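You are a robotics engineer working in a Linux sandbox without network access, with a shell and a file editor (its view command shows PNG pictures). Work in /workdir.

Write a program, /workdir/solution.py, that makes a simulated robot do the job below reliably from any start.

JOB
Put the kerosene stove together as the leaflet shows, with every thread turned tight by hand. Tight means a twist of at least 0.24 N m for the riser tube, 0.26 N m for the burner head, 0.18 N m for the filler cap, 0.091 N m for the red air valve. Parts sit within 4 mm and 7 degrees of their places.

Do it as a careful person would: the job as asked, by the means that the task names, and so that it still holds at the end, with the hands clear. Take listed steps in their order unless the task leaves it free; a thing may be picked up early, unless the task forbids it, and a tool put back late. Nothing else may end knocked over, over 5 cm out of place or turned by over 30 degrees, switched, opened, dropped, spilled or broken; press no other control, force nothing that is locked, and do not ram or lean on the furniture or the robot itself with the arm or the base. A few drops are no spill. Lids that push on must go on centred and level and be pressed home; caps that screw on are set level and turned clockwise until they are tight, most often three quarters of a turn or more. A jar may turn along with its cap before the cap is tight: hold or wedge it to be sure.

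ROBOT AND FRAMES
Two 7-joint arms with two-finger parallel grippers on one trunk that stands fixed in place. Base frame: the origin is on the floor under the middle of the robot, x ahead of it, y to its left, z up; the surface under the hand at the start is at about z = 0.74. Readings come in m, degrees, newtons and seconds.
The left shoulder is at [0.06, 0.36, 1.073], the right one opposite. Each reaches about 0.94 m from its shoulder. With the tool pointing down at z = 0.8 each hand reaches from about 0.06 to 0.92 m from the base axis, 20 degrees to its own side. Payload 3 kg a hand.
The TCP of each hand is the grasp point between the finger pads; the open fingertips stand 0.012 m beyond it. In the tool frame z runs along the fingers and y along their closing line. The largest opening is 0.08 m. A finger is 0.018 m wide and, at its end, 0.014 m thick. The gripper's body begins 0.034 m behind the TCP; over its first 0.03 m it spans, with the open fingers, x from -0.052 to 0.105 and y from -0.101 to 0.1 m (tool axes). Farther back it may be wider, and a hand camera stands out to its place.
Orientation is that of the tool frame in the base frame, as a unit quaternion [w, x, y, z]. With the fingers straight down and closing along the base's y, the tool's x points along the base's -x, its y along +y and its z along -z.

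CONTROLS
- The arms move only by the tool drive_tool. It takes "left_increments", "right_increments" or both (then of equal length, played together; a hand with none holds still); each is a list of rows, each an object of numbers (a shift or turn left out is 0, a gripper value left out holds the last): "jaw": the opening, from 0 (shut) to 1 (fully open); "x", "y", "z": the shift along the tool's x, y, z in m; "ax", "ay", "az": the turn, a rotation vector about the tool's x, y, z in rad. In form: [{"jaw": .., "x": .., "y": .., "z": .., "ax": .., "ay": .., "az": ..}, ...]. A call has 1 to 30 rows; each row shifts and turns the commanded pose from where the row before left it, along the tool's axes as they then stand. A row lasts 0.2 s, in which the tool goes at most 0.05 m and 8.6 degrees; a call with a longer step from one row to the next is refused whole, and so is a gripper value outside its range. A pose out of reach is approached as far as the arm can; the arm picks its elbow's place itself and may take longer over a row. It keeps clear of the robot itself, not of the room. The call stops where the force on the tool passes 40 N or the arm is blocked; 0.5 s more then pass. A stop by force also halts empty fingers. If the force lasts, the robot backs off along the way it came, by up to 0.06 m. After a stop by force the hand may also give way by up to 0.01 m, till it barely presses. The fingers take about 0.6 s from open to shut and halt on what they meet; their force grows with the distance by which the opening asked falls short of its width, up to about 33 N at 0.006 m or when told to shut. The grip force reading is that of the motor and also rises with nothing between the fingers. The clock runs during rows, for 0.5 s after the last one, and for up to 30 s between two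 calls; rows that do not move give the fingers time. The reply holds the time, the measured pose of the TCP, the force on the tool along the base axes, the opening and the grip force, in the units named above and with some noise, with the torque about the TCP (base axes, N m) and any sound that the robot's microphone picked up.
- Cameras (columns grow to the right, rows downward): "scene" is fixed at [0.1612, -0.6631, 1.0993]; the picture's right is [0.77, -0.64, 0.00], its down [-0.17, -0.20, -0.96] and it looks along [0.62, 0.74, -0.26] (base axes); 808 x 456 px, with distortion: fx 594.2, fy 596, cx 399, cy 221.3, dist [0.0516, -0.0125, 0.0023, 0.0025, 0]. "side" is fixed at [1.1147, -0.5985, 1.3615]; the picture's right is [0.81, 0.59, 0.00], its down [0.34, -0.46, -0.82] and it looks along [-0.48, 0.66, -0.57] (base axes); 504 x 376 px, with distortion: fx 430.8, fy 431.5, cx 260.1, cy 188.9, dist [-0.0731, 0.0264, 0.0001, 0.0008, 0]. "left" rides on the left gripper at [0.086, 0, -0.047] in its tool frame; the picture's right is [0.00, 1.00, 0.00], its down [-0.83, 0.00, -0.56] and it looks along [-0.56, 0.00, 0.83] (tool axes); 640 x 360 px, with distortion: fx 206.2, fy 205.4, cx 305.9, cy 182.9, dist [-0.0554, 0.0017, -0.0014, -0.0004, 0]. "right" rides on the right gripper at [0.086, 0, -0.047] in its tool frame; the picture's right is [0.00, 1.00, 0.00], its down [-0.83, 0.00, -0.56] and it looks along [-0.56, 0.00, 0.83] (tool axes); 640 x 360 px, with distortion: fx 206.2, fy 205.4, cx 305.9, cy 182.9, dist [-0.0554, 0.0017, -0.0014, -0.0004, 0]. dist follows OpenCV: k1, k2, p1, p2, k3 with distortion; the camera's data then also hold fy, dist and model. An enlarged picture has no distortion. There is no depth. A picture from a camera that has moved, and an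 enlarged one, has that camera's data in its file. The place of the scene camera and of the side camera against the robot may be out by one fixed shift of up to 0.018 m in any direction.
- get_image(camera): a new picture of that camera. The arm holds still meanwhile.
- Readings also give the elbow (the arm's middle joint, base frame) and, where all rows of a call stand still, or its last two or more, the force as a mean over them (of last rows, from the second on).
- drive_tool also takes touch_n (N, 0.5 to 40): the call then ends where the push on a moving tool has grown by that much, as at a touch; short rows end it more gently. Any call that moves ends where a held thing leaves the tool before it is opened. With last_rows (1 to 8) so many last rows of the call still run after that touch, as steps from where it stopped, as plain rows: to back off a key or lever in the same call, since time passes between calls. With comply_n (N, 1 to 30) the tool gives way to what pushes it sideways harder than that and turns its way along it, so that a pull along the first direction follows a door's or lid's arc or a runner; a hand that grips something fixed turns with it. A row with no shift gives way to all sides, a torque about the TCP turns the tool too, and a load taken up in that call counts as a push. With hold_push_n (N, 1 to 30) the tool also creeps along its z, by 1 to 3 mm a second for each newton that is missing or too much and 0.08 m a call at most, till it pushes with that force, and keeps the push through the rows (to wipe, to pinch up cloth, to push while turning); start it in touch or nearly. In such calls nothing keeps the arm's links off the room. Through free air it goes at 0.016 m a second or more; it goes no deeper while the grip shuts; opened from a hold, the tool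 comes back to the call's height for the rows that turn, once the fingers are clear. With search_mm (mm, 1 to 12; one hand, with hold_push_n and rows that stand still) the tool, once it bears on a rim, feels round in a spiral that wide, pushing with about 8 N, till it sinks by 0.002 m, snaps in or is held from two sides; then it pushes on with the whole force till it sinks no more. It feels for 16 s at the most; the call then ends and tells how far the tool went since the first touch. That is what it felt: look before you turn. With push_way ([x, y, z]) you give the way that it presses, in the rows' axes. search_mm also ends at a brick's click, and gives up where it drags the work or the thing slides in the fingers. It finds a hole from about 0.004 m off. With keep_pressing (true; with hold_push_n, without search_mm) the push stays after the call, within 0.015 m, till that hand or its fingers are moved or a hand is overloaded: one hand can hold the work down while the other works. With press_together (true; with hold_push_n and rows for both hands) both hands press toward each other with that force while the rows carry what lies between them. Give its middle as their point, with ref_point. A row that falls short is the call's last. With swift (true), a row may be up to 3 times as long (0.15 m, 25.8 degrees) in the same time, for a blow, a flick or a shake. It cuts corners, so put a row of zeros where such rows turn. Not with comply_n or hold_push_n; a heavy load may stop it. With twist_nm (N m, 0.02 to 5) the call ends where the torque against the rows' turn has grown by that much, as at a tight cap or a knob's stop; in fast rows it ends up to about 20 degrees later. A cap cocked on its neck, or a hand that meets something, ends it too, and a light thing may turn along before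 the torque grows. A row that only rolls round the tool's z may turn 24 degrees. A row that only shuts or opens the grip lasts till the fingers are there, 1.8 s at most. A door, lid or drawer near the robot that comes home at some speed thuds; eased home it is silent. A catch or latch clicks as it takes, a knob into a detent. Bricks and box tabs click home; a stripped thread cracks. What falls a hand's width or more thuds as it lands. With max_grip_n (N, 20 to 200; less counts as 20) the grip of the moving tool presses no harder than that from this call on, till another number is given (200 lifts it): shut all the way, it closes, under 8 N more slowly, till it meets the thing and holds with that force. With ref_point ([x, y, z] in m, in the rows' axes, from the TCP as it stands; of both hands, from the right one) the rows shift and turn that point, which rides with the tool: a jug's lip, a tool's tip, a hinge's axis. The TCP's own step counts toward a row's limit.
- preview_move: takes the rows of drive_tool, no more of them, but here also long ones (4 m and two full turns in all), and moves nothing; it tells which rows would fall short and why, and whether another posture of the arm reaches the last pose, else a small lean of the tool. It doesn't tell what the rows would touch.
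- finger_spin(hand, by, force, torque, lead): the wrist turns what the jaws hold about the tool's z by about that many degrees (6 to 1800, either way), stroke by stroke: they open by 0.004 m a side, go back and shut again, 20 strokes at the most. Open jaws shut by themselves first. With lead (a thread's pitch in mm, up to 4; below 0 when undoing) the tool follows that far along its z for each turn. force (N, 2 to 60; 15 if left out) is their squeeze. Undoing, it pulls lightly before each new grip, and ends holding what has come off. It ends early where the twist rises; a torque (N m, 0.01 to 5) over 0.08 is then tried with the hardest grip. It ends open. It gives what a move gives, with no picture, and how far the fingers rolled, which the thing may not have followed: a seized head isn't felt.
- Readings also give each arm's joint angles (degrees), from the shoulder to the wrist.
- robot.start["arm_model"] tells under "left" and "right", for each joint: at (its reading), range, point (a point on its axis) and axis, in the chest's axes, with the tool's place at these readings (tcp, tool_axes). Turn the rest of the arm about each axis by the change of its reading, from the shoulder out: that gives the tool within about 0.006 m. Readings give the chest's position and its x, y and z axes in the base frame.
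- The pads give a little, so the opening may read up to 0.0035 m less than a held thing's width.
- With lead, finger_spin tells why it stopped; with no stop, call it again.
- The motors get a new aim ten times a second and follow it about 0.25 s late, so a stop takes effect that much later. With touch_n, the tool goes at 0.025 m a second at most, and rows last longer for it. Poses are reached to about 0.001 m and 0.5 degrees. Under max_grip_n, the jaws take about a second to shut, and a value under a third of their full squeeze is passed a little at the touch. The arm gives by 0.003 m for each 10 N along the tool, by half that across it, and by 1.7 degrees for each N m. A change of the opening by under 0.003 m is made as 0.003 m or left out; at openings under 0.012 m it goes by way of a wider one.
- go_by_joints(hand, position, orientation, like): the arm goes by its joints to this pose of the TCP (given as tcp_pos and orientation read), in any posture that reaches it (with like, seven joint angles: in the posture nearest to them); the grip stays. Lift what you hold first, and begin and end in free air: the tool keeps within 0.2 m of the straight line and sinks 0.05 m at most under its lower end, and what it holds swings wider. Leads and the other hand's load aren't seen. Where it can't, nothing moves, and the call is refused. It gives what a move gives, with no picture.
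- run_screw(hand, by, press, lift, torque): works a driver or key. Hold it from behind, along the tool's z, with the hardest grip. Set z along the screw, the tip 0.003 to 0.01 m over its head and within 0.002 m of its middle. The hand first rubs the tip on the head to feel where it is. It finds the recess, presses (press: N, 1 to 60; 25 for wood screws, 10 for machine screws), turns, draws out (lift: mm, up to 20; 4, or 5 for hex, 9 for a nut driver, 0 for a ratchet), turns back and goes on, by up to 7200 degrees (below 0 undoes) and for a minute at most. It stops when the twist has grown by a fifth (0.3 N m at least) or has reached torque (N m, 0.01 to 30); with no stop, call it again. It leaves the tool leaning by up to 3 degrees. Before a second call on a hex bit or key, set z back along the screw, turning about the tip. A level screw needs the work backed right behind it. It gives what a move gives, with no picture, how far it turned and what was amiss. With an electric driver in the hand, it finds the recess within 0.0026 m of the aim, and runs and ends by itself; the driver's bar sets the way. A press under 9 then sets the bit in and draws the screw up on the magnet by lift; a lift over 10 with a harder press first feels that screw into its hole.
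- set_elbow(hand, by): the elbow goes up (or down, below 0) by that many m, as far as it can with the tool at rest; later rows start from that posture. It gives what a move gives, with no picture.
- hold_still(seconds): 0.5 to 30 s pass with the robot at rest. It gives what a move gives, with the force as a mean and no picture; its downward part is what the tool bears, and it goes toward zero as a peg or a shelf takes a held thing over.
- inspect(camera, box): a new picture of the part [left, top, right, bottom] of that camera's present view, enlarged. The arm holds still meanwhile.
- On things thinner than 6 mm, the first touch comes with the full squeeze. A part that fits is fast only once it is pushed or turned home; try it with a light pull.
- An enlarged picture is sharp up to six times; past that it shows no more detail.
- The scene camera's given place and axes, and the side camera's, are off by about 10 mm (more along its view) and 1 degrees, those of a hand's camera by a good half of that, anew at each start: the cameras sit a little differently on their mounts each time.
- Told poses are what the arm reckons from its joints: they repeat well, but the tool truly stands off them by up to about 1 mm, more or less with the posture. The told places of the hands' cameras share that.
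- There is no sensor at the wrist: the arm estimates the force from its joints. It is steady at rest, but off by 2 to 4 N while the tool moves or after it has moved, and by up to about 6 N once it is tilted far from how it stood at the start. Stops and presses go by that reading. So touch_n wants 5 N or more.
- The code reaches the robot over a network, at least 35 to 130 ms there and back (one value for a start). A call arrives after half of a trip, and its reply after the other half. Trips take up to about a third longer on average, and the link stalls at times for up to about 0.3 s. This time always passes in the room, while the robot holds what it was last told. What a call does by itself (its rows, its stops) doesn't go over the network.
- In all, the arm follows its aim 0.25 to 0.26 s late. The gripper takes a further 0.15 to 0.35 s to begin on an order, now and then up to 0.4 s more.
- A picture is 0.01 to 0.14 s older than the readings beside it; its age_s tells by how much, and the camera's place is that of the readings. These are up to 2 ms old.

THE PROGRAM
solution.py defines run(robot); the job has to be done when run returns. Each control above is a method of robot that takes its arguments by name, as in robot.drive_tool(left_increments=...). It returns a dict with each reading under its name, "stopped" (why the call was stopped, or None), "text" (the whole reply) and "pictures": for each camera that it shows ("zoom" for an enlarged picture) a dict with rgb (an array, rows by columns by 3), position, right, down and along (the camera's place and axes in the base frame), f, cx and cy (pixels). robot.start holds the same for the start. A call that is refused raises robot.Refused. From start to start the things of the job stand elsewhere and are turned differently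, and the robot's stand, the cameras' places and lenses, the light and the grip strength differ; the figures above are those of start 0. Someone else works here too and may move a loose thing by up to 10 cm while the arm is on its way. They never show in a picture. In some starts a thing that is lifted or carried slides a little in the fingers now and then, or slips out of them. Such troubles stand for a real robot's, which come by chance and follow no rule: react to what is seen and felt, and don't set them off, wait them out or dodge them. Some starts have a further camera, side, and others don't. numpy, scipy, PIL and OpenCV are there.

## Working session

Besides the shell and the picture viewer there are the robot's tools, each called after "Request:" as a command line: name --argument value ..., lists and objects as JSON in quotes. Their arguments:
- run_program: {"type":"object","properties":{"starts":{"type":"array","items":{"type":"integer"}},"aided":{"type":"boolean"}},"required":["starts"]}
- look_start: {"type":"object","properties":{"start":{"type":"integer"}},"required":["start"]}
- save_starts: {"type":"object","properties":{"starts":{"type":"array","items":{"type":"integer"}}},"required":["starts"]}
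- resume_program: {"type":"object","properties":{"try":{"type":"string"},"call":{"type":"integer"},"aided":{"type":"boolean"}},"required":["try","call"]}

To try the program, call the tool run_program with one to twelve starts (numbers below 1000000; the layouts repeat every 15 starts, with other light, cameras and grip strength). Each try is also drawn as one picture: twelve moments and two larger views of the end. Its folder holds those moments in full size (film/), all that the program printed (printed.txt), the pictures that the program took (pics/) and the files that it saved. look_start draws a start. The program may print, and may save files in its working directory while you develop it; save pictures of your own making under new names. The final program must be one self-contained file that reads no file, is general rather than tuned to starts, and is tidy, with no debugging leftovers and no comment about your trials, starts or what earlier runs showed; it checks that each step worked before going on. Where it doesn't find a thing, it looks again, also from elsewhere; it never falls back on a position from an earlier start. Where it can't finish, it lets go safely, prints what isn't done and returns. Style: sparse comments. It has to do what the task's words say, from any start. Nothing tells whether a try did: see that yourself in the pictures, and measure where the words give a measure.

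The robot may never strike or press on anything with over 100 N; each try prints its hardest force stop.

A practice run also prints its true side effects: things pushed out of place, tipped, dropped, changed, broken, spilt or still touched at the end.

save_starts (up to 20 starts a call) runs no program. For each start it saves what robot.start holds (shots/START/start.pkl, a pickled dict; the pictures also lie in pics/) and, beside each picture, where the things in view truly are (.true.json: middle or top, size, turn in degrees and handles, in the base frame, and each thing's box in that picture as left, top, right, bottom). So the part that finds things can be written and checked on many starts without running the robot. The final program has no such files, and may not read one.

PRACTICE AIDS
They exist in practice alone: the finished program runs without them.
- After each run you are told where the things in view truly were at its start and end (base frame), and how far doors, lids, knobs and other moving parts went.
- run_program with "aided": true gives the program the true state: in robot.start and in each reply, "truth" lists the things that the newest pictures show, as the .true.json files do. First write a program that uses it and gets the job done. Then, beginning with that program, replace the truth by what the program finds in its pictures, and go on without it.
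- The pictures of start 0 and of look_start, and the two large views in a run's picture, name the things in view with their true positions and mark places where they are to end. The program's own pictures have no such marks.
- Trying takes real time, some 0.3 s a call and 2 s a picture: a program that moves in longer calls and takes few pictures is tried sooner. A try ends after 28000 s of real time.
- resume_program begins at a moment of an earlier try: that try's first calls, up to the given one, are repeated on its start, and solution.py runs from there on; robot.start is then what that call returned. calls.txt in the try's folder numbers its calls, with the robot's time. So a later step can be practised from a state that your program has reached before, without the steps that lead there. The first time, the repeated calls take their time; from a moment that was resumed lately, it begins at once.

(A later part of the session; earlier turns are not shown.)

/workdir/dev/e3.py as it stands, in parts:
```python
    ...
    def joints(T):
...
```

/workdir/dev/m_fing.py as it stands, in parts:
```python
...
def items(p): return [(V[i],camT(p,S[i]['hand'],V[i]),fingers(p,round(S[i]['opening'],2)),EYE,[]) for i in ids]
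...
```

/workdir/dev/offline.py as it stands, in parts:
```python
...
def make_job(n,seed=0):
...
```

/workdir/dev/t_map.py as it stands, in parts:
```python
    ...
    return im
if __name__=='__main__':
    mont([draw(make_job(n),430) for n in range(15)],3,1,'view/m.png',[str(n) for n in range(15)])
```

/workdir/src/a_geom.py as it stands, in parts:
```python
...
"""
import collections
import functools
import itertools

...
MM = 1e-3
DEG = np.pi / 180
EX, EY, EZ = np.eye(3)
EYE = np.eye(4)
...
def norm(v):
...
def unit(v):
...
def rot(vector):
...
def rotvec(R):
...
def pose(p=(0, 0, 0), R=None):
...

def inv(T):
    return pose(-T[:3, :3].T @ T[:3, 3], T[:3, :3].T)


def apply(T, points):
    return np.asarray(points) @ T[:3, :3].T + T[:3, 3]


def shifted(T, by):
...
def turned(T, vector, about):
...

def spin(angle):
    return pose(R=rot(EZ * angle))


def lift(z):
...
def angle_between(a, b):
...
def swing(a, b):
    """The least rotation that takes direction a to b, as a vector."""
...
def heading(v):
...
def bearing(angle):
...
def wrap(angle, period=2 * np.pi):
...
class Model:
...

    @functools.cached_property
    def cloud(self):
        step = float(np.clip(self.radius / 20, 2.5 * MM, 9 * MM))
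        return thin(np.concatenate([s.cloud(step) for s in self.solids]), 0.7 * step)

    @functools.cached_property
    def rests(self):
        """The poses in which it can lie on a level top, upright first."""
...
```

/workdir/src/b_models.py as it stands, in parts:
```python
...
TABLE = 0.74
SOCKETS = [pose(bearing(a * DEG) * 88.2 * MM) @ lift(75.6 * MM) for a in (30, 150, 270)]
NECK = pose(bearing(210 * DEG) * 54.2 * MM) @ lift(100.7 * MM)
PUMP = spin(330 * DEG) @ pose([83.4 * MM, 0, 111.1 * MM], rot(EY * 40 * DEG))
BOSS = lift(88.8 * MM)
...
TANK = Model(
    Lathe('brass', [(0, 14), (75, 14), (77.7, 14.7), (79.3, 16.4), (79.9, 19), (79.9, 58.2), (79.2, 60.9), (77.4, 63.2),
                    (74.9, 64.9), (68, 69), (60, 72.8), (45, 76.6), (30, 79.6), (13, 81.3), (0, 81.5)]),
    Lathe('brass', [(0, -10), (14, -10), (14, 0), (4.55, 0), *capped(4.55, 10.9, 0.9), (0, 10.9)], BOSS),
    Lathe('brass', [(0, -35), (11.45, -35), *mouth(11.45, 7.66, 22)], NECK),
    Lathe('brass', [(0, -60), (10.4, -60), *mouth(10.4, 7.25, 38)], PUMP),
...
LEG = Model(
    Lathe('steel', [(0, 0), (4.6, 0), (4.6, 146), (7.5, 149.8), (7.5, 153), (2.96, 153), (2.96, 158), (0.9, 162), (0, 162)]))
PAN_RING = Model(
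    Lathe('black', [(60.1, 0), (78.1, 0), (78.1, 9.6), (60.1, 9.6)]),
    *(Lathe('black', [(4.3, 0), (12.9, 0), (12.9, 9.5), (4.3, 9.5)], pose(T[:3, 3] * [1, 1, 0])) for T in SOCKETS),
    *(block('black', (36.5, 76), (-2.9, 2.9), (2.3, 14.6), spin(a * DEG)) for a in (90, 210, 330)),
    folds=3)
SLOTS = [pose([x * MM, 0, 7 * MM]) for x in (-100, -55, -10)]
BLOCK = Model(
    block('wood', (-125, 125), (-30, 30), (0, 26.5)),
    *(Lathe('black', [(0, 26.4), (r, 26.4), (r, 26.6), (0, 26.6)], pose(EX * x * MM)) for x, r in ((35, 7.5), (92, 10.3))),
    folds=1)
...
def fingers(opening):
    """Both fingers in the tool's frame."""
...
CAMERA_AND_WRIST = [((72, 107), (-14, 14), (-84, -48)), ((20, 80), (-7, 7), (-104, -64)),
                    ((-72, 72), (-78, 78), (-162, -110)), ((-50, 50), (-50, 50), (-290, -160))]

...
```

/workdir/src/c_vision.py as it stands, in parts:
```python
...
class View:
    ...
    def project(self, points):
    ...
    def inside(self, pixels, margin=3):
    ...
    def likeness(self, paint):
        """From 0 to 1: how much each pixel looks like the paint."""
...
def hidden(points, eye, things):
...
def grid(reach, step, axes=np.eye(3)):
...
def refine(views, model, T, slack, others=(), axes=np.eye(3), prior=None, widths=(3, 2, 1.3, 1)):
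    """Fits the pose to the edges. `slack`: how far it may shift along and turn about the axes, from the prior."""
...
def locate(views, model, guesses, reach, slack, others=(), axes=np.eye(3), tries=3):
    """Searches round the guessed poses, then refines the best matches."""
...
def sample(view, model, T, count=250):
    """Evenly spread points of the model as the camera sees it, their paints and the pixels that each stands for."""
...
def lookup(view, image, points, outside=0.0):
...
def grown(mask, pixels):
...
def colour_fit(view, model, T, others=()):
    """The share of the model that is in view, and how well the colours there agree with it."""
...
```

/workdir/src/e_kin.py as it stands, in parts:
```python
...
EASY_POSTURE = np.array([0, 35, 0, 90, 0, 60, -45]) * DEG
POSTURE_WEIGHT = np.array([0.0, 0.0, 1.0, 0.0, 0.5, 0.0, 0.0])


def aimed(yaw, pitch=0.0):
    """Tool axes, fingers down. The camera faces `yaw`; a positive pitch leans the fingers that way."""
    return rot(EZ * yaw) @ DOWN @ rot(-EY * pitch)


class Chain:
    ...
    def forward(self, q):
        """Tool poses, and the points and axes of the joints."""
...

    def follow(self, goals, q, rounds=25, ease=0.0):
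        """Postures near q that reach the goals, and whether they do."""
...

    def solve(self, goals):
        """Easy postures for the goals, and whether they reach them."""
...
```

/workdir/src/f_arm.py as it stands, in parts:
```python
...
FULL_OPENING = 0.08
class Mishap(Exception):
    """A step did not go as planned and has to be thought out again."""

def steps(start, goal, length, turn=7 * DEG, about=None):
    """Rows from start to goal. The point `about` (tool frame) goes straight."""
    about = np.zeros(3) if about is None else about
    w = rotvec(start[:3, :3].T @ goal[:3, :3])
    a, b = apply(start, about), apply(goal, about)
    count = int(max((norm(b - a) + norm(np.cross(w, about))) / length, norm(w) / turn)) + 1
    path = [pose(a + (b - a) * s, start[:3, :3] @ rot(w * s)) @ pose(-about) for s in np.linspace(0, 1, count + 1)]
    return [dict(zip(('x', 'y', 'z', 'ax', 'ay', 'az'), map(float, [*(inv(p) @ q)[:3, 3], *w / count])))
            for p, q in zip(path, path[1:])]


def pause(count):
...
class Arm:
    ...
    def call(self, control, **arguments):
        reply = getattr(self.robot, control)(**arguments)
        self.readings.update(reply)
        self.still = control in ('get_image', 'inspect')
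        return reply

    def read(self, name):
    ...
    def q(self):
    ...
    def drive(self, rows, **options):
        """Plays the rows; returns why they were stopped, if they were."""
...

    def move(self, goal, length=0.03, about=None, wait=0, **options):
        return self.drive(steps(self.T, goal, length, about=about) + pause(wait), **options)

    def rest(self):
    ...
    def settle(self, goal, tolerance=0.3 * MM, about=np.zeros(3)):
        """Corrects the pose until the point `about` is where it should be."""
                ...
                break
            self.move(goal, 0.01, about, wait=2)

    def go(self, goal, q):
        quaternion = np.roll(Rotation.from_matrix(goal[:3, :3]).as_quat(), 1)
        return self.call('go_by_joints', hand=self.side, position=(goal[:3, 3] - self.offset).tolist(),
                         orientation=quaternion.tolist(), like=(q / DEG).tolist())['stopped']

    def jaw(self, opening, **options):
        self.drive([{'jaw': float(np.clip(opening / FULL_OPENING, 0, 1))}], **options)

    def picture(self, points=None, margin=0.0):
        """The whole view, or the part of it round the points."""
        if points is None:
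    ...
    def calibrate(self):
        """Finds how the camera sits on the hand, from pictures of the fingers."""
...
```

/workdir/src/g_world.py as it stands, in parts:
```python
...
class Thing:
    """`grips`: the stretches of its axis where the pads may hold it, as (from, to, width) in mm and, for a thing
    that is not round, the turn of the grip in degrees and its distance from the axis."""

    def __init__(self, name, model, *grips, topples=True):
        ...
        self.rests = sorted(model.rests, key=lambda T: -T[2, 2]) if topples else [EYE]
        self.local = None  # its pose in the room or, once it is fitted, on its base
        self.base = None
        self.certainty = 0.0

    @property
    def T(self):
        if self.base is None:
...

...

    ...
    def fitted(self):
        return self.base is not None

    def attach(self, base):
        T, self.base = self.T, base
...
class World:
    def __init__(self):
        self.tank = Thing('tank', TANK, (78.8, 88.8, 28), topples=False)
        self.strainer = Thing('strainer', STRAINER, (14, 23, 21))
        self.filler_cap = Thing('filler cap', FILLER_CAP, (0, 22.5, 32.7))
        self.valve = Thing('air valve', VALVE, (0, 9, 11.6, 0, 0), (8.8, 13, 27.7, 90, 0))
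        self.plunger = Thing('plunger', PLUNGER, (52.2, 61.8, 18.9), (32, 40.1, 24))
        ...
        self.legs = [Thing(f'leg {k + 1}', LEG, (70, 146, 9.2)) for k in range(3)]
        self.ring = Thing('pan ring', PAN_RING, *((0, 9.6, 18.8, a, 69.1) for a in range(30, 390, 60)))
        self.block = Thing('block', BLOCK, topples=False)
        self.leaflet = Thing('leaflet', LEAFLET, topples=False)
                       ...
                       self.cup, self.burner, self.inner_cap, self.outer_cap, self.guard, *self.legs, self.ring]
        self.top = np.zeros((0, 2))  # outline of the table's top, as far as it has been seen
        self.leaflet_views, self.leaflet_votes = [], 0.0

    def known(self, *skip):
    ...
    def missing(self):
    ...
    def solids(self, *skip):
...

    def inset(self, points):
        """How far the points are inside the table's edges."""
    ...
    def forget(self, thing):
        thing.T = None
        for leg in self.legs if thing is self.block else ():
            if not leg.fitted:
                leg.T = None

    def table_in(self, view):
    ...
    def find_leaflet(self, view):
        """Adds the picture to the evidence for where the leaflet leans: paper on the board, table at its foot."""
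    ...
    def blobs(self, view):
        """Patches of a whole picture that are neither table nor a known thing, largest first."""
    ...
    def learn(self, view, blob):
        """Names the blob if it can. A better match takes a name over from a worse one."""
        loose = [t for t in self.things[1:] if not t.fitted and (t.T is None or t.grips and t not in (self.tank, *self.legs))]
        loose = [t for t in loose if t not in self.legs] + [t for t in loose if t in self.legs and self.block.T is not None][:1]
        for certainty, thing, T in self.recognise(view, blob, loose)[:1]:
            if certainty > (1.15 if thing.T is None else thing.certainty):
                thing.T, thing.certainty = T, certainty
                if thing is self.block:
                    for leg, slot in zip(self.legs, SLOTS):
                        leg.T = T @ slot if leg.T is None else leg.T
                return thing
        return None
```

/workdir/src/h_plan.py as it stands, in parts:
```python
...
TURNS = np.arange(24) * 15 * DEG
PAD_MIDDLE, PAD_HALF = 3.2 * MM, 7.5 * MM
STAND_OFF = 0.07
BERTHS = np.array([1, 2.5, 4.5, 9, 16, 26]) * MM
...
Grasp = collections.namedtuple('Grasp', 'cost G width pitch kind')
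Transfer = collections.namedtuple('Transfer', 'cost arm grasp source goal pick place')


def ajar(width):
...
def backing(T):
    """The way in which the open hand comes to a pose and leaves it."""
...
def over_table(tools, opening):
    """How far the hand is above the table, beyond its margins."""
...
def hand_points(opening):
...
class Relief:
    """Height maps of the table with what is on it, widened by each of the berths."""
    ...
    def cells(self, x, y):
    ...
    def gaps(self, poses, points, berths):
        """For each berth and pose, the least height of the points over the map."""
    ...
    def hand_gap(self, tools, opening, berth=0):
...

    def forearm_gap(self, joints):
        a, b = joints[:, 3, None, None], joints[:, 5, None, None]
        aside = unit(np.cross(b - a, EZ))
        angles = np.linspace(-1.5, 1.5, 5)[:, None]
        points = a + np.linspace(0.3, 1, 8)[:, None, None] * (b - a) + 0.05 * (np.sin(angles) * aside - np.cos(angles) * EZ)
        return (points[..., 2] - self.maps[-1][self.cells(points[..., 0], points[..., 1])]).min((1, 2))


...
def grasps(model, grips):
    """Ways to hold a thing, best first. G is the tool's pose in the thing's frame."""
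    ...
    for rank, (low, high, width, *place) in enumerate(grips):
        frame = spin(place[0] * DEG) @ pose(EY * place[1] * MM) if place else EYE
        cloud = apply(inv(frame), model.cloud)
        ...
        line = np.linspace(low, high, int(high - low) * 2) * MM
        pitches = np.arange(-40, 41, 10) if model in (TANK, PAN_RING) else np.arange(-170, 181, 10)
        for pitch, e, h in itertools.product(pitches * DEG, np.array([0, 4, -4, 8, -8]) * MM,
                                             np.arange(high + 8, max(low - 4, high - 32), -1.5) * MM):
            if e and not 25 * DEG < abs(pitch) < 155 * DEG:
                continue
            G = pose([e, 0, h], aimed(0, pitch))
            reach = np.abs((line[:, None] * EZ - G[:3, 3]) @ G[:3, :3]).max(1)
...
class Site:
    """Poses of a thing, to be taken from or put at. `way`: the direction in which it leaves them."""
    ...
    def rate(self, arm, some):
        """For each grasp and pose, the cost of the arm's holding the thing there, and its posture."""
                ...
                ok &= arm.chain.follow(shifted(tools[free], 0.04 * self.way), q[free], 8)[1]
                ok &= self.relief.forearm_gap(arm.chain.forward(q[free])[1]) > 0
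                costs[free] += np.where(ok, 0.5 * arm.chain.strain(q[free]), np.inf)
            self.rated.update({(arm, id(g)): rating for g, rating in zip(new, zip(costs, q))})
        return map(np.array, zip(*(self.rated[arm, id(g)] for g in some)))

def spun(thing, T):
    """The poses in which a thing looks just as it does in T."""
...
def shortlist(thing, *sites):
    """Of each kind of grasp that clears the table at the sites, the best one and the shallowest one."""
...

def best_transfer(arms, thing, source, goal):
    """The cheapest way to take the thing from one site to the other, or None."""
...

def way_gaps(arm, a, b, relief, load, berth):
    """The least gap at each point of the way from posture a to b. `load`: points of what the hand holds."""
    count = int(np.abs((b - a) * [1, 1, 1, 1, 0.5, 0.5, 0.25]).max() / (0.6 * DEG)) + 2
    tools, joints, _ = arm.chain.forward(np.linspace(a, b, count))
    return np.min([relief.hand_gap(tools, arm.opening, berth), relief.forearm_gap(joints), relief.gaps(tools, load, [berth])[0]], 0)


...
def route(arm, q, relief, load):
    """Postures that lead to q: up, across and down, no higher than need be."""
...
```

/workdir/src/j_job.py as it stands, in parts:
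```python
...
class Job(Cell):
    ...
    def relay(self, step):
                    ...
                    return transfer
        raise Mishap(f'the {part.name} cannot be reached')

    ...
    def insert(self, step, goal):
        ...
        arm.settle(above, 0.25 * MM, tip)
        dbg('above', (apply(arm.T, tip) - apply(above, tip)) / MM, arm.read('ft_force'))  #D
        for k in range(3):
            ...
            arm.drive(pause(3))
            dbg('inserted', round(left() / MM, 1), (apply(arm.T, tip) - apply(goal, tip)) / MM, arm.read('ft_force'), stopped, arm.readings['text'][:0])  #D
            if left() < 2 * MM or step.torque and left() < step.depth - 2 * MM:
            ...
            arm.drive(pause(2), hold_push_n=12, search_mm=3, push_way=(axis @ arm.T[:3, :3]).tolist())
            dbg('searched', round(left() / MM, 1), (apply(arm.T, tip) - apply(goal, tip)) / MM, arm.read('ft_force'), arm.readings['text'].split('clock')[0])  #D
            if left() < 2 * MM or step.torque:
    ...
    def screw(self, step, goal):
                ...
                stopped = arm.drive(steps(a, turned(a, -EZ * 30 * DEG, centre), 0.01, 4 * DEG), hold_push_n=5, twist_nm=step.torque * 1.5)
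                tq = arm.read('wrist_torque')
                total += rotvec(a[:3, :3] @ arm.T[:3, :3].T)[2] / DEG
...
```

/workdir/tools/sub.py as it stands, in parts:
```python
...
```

View /workdir/view/m.png

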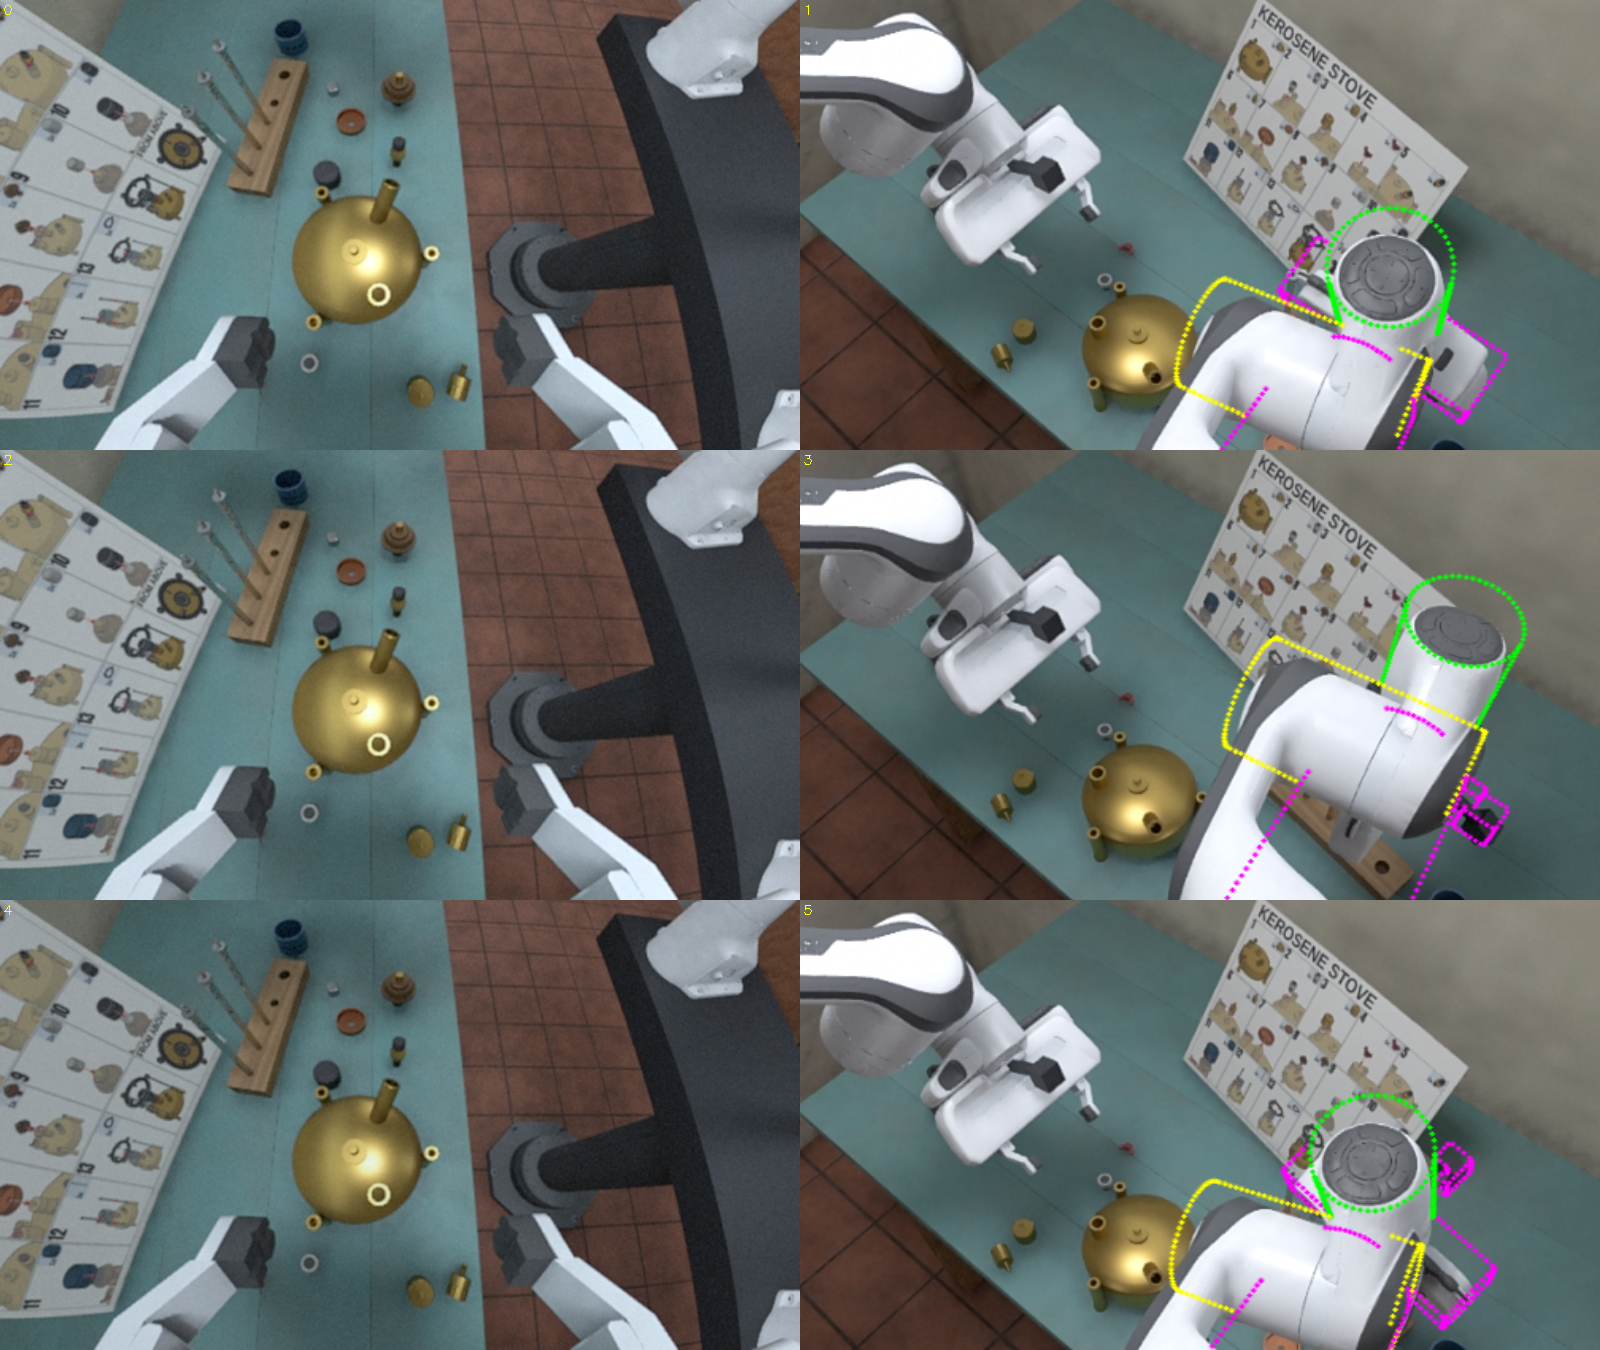

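```bash
cd /workdir && python3 - <<'E'
exec(open('tools/sub.py').read())
sub('b_models.py',"((-72, 72), (-78, 78), (-162, -110)), ((-50, 50), (-50, 50), (-290, -160))]","((-27, 27), (30, 98), (-158, -114)), ((-42, 42), (-42, 42), (-290, -114))]")
sub('h_plan.py',"""    def forearm_gap(self, joints):
        a, b = joints[:, 3, None, None], joints[:, 5, None, None]
        aside = unit(np.cross(b - a, EZ))
        angles = np.linspace(-1.5, 1.5, 5)[:, None]
        points = a + np.linspace(0.3, 1, 8)[:, None, None] * (b - a) + 0.05 * (np.sin(angles) * aside - np.cos(angles) * EZ)
        return (points[..., 2] - self.maps[-1][self.cells(points[..., 0], points[..., 1])]).min((1, 2))
""","""    def forearm_gap(self, points):
        return (points[..., 2] - self.maps[4][self.cells(points[..., 0], points[..., 1])]).min(-1)
""")
sub('h_plan.py',"self.relief.forearm_gap(arm.chain.forward(q[free])[1]) > 0","self.relief.forearm_gap(arm.chain.forearm(q[free])) > 0")
sub('h_plan.py',"""    tools, joints, _ = arm.chain.forward(np.linspace(a, b, count))
    return np.min([relief.hand_gap(tools, arm.opening, berth), relief.forearm_gap(joints), relief.gaps(tools, load, [berth])[0]], 0)
""","""    q = np.linspace(a, b, count)
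    tools = arm.chain.forward(q)[0]
    return np.min([relief.hand_gap(tools, arm.opening, berth), relief.gaps(tools, load, [berth])[0],
                   relief.forearm_gap(arm.chain.forearm(q))], 0)
""")
sub('e_kin.py',"""    def follow(self, goals""","""    def forearm(self, q):
        \"\"\"Points on the underside of the forearm and the wrist.\"\"\"
        _, points, axes = self.forward(q)
        wrist = points[:, 5]
        frame = np.stack([axes[:, 4], axes[:, 5], np.cross(axes[:, 5], axes[:, 6])], 1)
        centres = wrist[:, None] + FOREARM[:, :3] @ frame
        return (centres[:, :, None] + FOREARM[:, 3, None, None] * UNDERSIDE).reshape(len(q), -1, 3)

    def follow(self, goals""")
sub('e_kin.py',"""POSTURE_WEIGHT = np.array([0.0, 0.0, 1.0, 0.0, 0.5, 0.0, 0.0])
""","""POSTURE_WEIGHT = np.array([0.0, 0.0, 1.0, 0.0, 0.5, 0.0, 0.0])

# balls that fill the forearm: from the wrist toward the elbow, along the wrist's axis, toward the hand, and their radius
FOREARM = np.array([(0, -10, 0, 44), (0, 35, 0, 44), (0, 85, 0, 44), (0, 0, 44, 44), (55, 88, 0, 38), (110, 78, 0, 38),
                    (165, 50, 0, 46), (215, 10, 0, 54), (270, 0, 0, 56), (330, 0, 0, 62)]) * MM
UNDERSIDE = np.array([np.sin(a) * bearing(b) - np.cos(a) * EZ for a, n in ((0, 1), (0.7, 7), (1.4, 11))
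                      for b in np.arange(n) * 2 * np.pi / n])
""")
E
cat > /tmp/t.py <<'E'
exec(open('/workdir/dev/offline.py').read())
job=make_job(1); a=job.arms['left']; T,P,A=a.chain.forward(a.q[None])
print(unit(P[0,3]-P[0,5]),A[0,4]); print(unit(P[0,6]-P[0,5]),np.cross(A[0,5],A[0,6]))
a=job.arms['right']; T,P,A=a.chain.forward(a.q[None])
print(unit(P[0,3]-P[0,5]),A[0,4]); print(unit(P[0,6]-P[0,5]),np.cross(A[0,5],A[0,6]),A[0,5])
E
python3 /tmp/t.py
sed -i 's/^        p.T=seat@.*$/        if os.environ.get("GROW"): p.T=seat@(spin(.3) if p is not w.ring else EYE); p.attach(w.tank)/' dev/t_plan2.py
export OMP_NUM_THREADS=1 OPENBLAS_NUM_THREADS=1; (timeout 550 python3 dev/t_plan2.py 0 1 2 3 4 5 6 7 > /tmp/a.txt 2>&1 &) ; timeout 550 python3 dev/t_plan2.py 8 9 10 11 12 13 14 > /tmp/b.txt 2>&1; sleep 15; cat /tmp/a.txt /tmp/b.txt
```

```text
[-0.95  0.25  0.21] [-0.88  0.23  0.41]
[ 0.61 -0.16 -0.77] [ 0.97 -0.26 -0.  ]
[-0.61  0.7   0.37] [ 0.55 -0.63 -0.55]
[ 0.42 -0.48 -0.77] [-0.66  0.75  0.  ] [ 0.75  0.66 -0.  ]
0 plunger [ 0.93 -0.2 ] 0.88 OUT OF REACH []
0 spirit cup [ 0.84 -0.08] 0.825 OUT OF REACH []
0 inner flame cap [ 0.75 -0.2 ] 0.706 free ['tank', 'wind guard']
1 air valve [0.81 0.12] 0.784 OUT OF REACH []
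1 riser tube [ 0.59 -0.28] 0.541 free ['outer flame cap']
1 spirit cup [ 0.82 -0.04] 0.819 free ['tank']
1 burner head [ 0.86 -0.15] 0.83 free []
2 spirit cup [ 0.73 -0.18] 0.693 free ['tank', 'burner head']
2 outer flame cap [ 0.76 -0.08] 0.755 free ['tank']
3 plunger [0.86 0.01] 0.876 free ['tank', 'legs']
3 riser tube [ 0.71 -0.3 ] 0.652 OUT OF REACH []
3 burner head [ 0.9  -0.12] 0.874 OUT OF REACH []
4 spirit cup [ 0.73 -0.36] 0.667 free []
5 plunger [ 0.71 -0.4 ] 0.647 free ['legs']
5 riser tube [ 0.71 -0.27] 0.661 free []
5 inner flame cap [ 0.81 -0.16] 0.773 free []
5 outer flame cap [ 0.91 -0.12] 0.88 OUT OF REACH []
5 wind guard [ 0.61 -0.39] 0.551 OUT OF REACH []
6 plunger [ 0.95 -0.34] 0.891 OUT OF REACH []
6 riser tube [ 0.7  -0.27] 0.647 free []
6 spirit cup [ 0.61 -0.37] 0.547 OUT OF REACH []
7 riser tube [0.6  0.24] 0.553 free ['tank']
7 spirit cup [ 0.72 -0.23] 0.675 free ['wind guard']
7 burner head [ 0.92 -0.11] 0.894 OUT OF REACH []
8 burner head [ 0.87 -0.1 ] 0.85 free []
8 wind guard [ 0.89 -0.23] 0.843 OUT OF REACH []
9 plunger [ 0.89 -0.13] 0.858 free []
9 burner head [0.9  0.07] 0.891 free ['tank', 'legs']
10 plunger [ 0.78 -0.2 ] 0.737 free ['legs']
10 inner flame cap [ 0.89 -0.09] 0.872 OUT OF REACH []
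11 spirit cup [ 0.67 -0.49] 0.625 OUT OF REACH []
11 burner head [ 0.67 -0.35] 0.605 free ['legs']
11 inner flame cap [ 0.84 -0.18] 0.8 free []
11 outer flame cap [ 0.93 -0.3 ] 0.87 OUT OF REACH []
12 plunger [ 0.81 -0.16] 0.772 free ['tank']
12 riser tube [ 0.66 -0.32] 0.604 OUT OF REACH []
12 spirit cup [ 0.59 -0.34] 0.527 free ['tank']
12 burner head [ 0.96 -0.39] 0.897 OUT OF REACH []
12 inner flame cap [ 0.88 -0.1 ] 0.859 OUT OF REACH []
12 outer flame cap [ 0.69 -0.41] 0.628 OUT OF REACH []
13 plunger [ 0.88 -0.05] 0.879 free []
13 burner head [ 0.74 -0.3 ] 0.686 free ['legs']
13 outer flame cap [ 0.92 -0.27] 0.868 OUT OF REACH []
14 riser tube [ 0.72 -0.21] 0.672 OUT OF REACH []
14 spirit cup [ 0.76 -0.03] 0.776 free ['block', 'tank', 'plunger', 'legs']
```

```bash
cd /workdir && python3 - <<'E'
exec(open('tools/sub.py').read())
sub('e_kin.py',"""        wrist = points[:, 5]
        frame = np.stack([axes[:, 4], axes[:, 5], np.cross(axes[:, 5], axes[:, 6])], 1)
        centres = wrist[:, None] + FOREARM[:, :3] @ frame
""","""        frame = np.stack([axes[:, 4], axes[:, 5], np.cross(axes[:, 5], axes[:, 6])], 1)
        frame[:, ::2] *= np.sign(((points[:, 3::3] - points[:, 5:6]) * frame[:, ::2]).sum(2, keepdims=True))
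        centres = points[:, 5:6] + FOREARM[:, :3] @ frame
""")
E
export OMP_NUM_THREADS=1 OPENBLAS_NUM_THREADS=1; (timeout 550 python3 dev/t_plan2.py 0 1 2 3 4 5 6 7 > /tmp/a.txt 2>&1 &) ; timeout 550 python3 dev/t_plan2.py 8 9 10 11 12 13 14 > /tmp/b.txt 2>&1; sleep 15; cat /tmp/a.txt /tmp/b.txt; python3 -c "
import pickle
s=pickle.load(open('shots/1/start.pkl','rb'))
print(s['arm_model']['right']['range'])"
```

```text
0 plunger [ 0.93 -0.2 ] 0.88 free ['legs']
1 air valve [0.81 0.12] 0.784 OUT OF REACH []
1 spirit cup [ 0.82 -0.04] 0.819 free ['tank']
3 plunger [0.86 0.01] 0.876 free ['tank', 'legs']
3 burner head [ 0.9  -0.12] 0.874 free ['legs']
7 riser tube [0.6  0.24] 0.553 free ['tank']
7 burner head [ 0.92 -0.11] 0.894 free ['legs']
8 burner head [ 0.87 -0.1 ] 0.85 free ['tank', 'legs']
9 burner head [0.9  0.07] 0.891 free ['tank', 'legs']
10 inner flame cap [ 0.89 -0.09] 0.872 free ['legs']
11 outer flame cap [ 0.93 -0.3 ] 0.87 free ['legs']
12 burner head [ 0.96 -0.39] 0.897 free ['legs']
12 inner flame cap [ 0.88 -0.1 ] 0.859 free ['tank', 'plunger']
13 plunger [ 0.88 -0.05] 0.879 free ['tank']
13 outer flame cap [ 0.92 -0.27] 0.868 free ['legs']
14 spirit cup [ 0.76 -0.03] 0.776 free ['block', 'tank', 'plunger', 'legs']
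[[-164.0, 164.0], [-99.0, 99.0], [-164.0, 164.0], [6.0, 174.0], [-164.0, 164.0], [-33.0, 179.0], [-209.0, 119.0]]
```

```bash
cd /workdir && python3 - <<'E'
exec(open('tools/sub.py').read())
sub('a_geom.py',"""def inv(T):
    return pose(-T[:3, :3].T @ T[:3, 3], T[:3, :3].T)


def apply(T, points):
    return np.asarray(points) @ T[:3, :3].T + T[:3, 3]
""","""inv = np.linalg.inv


def apply(T, points):
    return np.asarray(points) @ T[:3, :3].T + T[:3, 3]
""")
sub('a_geom.py',"""def spin(angle):""","""def between(start, goal, count, about=np.zeros(3)):
    \"\"\"Poses from start to goal in so many steps. The point `about` goes straight.\"\"\"
    w = rotvec(start[:3, :3].T @ goal[:3, :3])
    a, b = apply(start, about), apply(goal, about)
    return np.array([pose(a + (b - a) * s, start[:3, :3] @ rot(w * s)) for s in np.linspace(0, 1, count + 1)]) @ pose(-about)


def spin(angle):""")
sub('f_arm.py',"""def steps(start, goal, length, turn=7 * DEG, about=None):
    \"\"\"Rows from start to goal. The point `about` (tool frame) goes straight.\"\"\"
    about = np.zeros(3) if about is None else about
    w = rotvec(start[:3, :3].T @ goal[:3, :3])
    a, b = apply(start, about), apply(goal, about)
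    count = int(max((norm(b - a) + norm(np.cross(w, about))) / length, norm(w) / turn)) + 1
    path = [pose(a + (b - a) * s, start[:3, :3] @ rot(w * s)) @ pose(-about) for s in np.linspace(0, 1, count + 1)]
    return""","""def rows_to(start, goal, length, turn=7 * DEG, about=np.zeros(3)):
    \"\"\"Rows from start to goal. The point `about` (tool frame) goes straight.\"\"\"
    w = rotvec(start[:3, :3].T @ goal[:3, :3])
    count = int(max((norm(apply(goal - start, about)) + norm(np.cross(w, about))) / length, norm(w) / turn)) + 1
    path = between(start, goal, count, about)
    return""")
sub('f_arm.py',"""    def move(self, goal, length=0.03, about=None, wait=0, **options):
        return self.drive(steps(self.T, goal, length, about=about) + pause(wait), **options)
""","""    def move(self, goal, length=0.03, turn=7 * DEG, about=np.zeros(3), wait=0, **options):
        return self.drive(rows_to(self.T, goal, length, turn, about) + pause(wait), **options)
""")
sub('f_arm.py',"self.move(goal, 0.01, about, wait=2)","self.move(goal, 0.01, about=about, wait=2)")
sub('f_arm.py',"""        reply = getattr(self.robot, control)(**arguments)
""","""        try:
            reply = getattr(self.robot, control)(**arguments)
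        except self.robot.Refused as refusal:
            raise Mishap(f'{control} was refused: {refusal}') from None
""")
sub('f_arm.py',"""        return self.call('go_by_joints', hand=self.side, position=(goal[:3, 3] - self.offset).tolist(),
                         orientation=quaternion.tolist(), like=(q / DEG).tolist())['stopped']
""","""        try:
            return self.call('go_by_joints', hand=self.side, position=(goal[:3, 3] - self.offset).tolist(),
                             orientation=quaternion.tolist(), like=(q / DEG).tolist())['stopped']
        except Mishap as refusal:
            dbg('REFUSED', refusal)  #D
            way = self.chain.forward(np.linspace(self.q, q, 5))[0]
            return self.drive([row for a, b in zip(way, way[1:]) for row in rows_to(a, b, 0.03)])
""")
# world
sub('g_world.py',"""    \"\"\"`grips`: the stretches of its axis where the pads may hold it, as (from, to, width) in mm and, for a thing
    that is not round, the turn of the grip in degrees and its distance from the axis.\"\"\"
""","""    \"\"\"`grips`: the stretches of its axis where the pads may hold it, as (from, to, width) in mm and, for a thing
    that is not round, the turn of the grip in degrees and its x and y.\"\"\"
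""")
sub('g_world.py',"""        self.local = None  # its pose in the room or, once it is fitted, on its base
        self.base = None
""","""        self.local = None  # its pose in the room or, where it has one, on its base
        self.base = None
""")
sub('g_world.py',"""        return self.base is not None

    def attach""","""        return self.base is not None and self.base.model is TANK

    def attach""")
sub('g_world.py',"Thing('tank', TANK, (78.8, 88.8, 28), topples=False)","Thing('tank', TANK, *((78.8, 88.8, 28, a, 0, 0) for a in range(0, 180, 15)), topples=False)")
sub('g_world.py',"(0, 9, 11.6, 0, 0), (8.8, 13, 27.7, 90, 0)","(0, 9, 11.6, 0, 0, 0), (8.8, 13, 27.7, 90, 0, 0)")
sub('g_world.py',"(0, 9.6, 18.8, a, 69.1)","(0, 9.6, 18.8, a, 0, 69.1)")
sub('g_world.py',"Thing('block', BLOCK, topples=False)","Thing('block', BLOCK, *((6, 26.5, 60, 0, x, 0) for x in (35, 60, 85, 110)), topples=False)")
sub('g_world.py',"""    def inset(self""","""    def group(self, *things):
        \"\"\"The things with all that stands on them.\"\"\"
        return [t for t in self.things if t in things or t.base in things]

    def inset(self""")
sub('g_world.py',"""        thing.T = None
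        for leg in self.legs if thing is self.block else ():
            if not leg.fitted:
                leg.T = None
""","""        thing.base = thing.local = None
""")
sub('g_world.py',"""        self.top = np.zeros((0, 2))""","""        for leg, slot in zip(self.legs, SLOTS):
            leg.base, leg.local = self.block, slot
        self.top = np.zeros((0, 2))""")
sub('g_world.py',"""        loose = [t for t in self.things[1:] if not t.fitted and (t.T is None or t.grips and t not in (self.tank, *self.legs))]
        loose = [t for t in loose if t not in self.legs] + [t for t in loose if t in self.legs and self.block.T is not None][:1]
""","""        loose = [t for t in self.things[1:] if not t.base and (t.T is None or t not in (self.tank, self.block, *self.legs))]
""")
sub('g_world.py',"""                if thing is self.block:
                    for leg, slot in zip(self.legs, SLOTS):
                        leg.T = T @ slot if leg.T is None else leg.T
""","")
# plan
sub('h_plan.py',"frame = spin(place[0] * DEG) @ pose(EY * place[1] * MM) if place else EYE","frame = spin(place[0] * DEG) @ pose([place[1] * MM, place[2] * MM, 0]) if place else EYE")
sub('h_plan.py',"""        pitches = np.arange(-40, 41, 10) if model in (TANK, PAN_RING) else np.arange(-170, 181, 10)
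        for pitch, e, h in itertools.product(pitches * DEG, np.array([0, 4, -4, 8, -8]) * MM,
                                             np.arange(high + 8, max(low - 4, high - 32), -1.5) * MM):
            if e and not 25 * DEG < abs(pitch) < 155 * DEG:
                continue
""","""        most = {TANK: 10, BLOCK: 30, PAN_RING: 40}.get(model, 180)
        for pitch, e, h in itertools.product(np.arange(-most, most + 1, 10) * DEG, np.array([0, 3, -3, 5, -5, 7, -7, 9, -9]) * MM,
                                             np.arange(high + 8, max(low - 4, high - 32), -1.5) * MM):
            if e and not 25 * DEG < abs(pitch) < 155 * DEG:
                continue
""")
sub('h_plan.py',"PAD_MIDDLE, PAD_HALF = 3.2 * MM, 7.5 * MM","PAD_MIDDLE, PAD_HALF = 3.2 * MM, 7.8 * MM")
s=open('src/h_plan.py').read()
a=s.index('def best_transfer'); b=s.index('def way_gaps')
s=s[:a]+'''def transfers(arms, thing, source, goal=None):
    """For each of the source's poses, the cheapest way to take the thing from there to the goal; NO_TRANSFER if none."""
    best, listed = [NO_TRANSFER] * len(source.poses), shortlist(thing, source, goal or source)
    for arm in arms if listed else ():
        some = list(itertools.compress(listed, np.isfinite(source.rate(arm, listed)[0]).any(1)))
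        if some:
            (picks, q_pick), (places, q_place) = source.rate(arm, some), (goal or source).rate(arm, some)
            costs = picks + ([g.cost for g in some] + places.min(1) + thing.doubts(arm, some))[:, None]
            for i, k in enumerate(costs.argmin(0)):
                j = places[k].argmin()
                if costs[k, i] < best[i].cost:
                    best[i] = Transfer(costs[k, i], arm, some[k], source.poses[i], (goal or source).poses[j], q_pick[k, i], q_place[k, j])
    return best


def cheapest(options):
    """The option of the least cost, or None."""
    return min((o for o in options if o and np.isfinite(o.cost)), key=lambda o: o.cost, default=None)


def room_for(transfer):
    """Points that the hand and the forearm pass in taking a thing."""
    T = transfer.source @ transfer.grasp.G
    points = np.concatenate([apply(T, np.concatenate(hand_points(ajar(transfer.grasp.width)))),
                             transfer.arm.chain.forearm(transfer.pick[None])[0]])
    return underside(np.concatenate([points + backing(T) * back for back in (0, 0.025, STAND_OFF)]))


def underside(points):
    points = points[points[:, 2].argsort()]
    return points[np.unique(np.round(points[:, :2] / (7 * MM)), axis=0, return_index=True)[1]]


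def resting(thing, rest, spot, tilt=0.0):
    """Poses in which the thing stands at the spot, or from which it drops into that rest; in pairs that look alike."""
    poses = [rot(EX * tilt) @ rest[:3, :3] @ rot(EZ * (a + (not thing.model.folds) * np.pi / 2)) for a in (0, np.pi)]
    poses = [pose(-R @ thing.model.centre * [1, 1, 0] - EZ * (thing.model.cloud @ R[2]).min(), R) for R in poses]
    return [pose(spot) @ spin(a) @ T for a in TURNS for T in poses]


'''+s[b:]
s=s.replace("""Transfer = collections.namedtuple('Transfer', 'cost arm grasp source goal pick place')
""","""Transfer = collections.namedtuple('Transfer', 'cost arm grasp source goal pick place', defaults=[None] * 6)
NO_TRANSFER = Transfer(np.inf)
""").replace("return map(np.array, zip(*(self.rated[arm, id(g)] for g in some)))","return [np.array(column) for column in zip(*(self.rated[arm, id(g)] for g in some))]")
open('src/h_plan.py','w').write(s)
sub('g_world.py',"""        self.certainty = 0.0
""","""        self.certainty = 0.0
        self.failures = collections.Counter()  # by hand and kind of grasp
""")
sub('g_world.py',"""    @property
    def middle(self):""","""    def doubts(self, arm, grasps):
        return np.array([0.6 * self.failures[arm.side, g.kind] for g in grasps])

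    @property
    def middle(self):""")
E
cat > src/i_cell.py <<'E'


# ---------------------------------------------------------------- looking, taking and carrying

LOOKOUTS = [  # hand, place of the tool, yaw and pitch in degrees
    ('left', (0.70, 0.40, 1.09), 0, -10), ('left', (0.68, 0.13, 1.09), 0, -10),
    ('right', (0.68, -0.13, 1.09), 0, -10), ('right', (0.70, -0.40, 1.09), 0, -10),
    ('right', (0.80, -0.28, 1.06), 90, -10), ('right', (0.74, -0.06, 1.07), 180, -20), ('right', (0.58, -0.25, 1.0), 0, -10),
    ('right', (0.72, -0.55, 1.04), 0, 0), ('right', (0.72, -0.05, 1.06), 60, 0),
    ('left', (0.80, 0.28, 1.06), -90, -10), ('left', (0.74, 0.06, 1.07), 180, -20), ('left', (0.58, 0.25, 1.0), 0, -10),
    ('left', (0.72, 0.58, 1.04), 0, 0), ('left', (0.72, 0.05, 1.06), -60, 0),
]


class Cell:
    """Both arms and the table. One arm works at a time, the other one waits beside the robot."""

    def __init__(self, robot):
        self.world = World()
        readings = dict(robot.start)
        self.arms = {side: Arm(robot, readings, side) for side in ('left', 'right')}
        self.out = set(self.arms.values())
        self.arm = self.arms['left']
        self.held = None  # the thing in the working hand
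        self.grasp, self.grip, self.width = None, EYE, 0.0  # the planned grasp, the thing's pose in the tool, the opening

    def use(self, arm):
        for other in self.out - {arm}:
            self.arm = other
            self.park()
        self.arm = arm
        self.out.add(arm)

    def park(self):
        goal = pose([0.36, 0.55 * np.sign(self.arm.chain.shoulder[1]), 1.08], aimed(0))
        self.travel(self.arm.chain.solve([goal])[0][0])
        self.out.discard(self.arm)

    def travel(self, q):
        arm = self.arm
        load = apply(self.grip, self.held.model.cloud) if self.held else np.zeros((1, 3))
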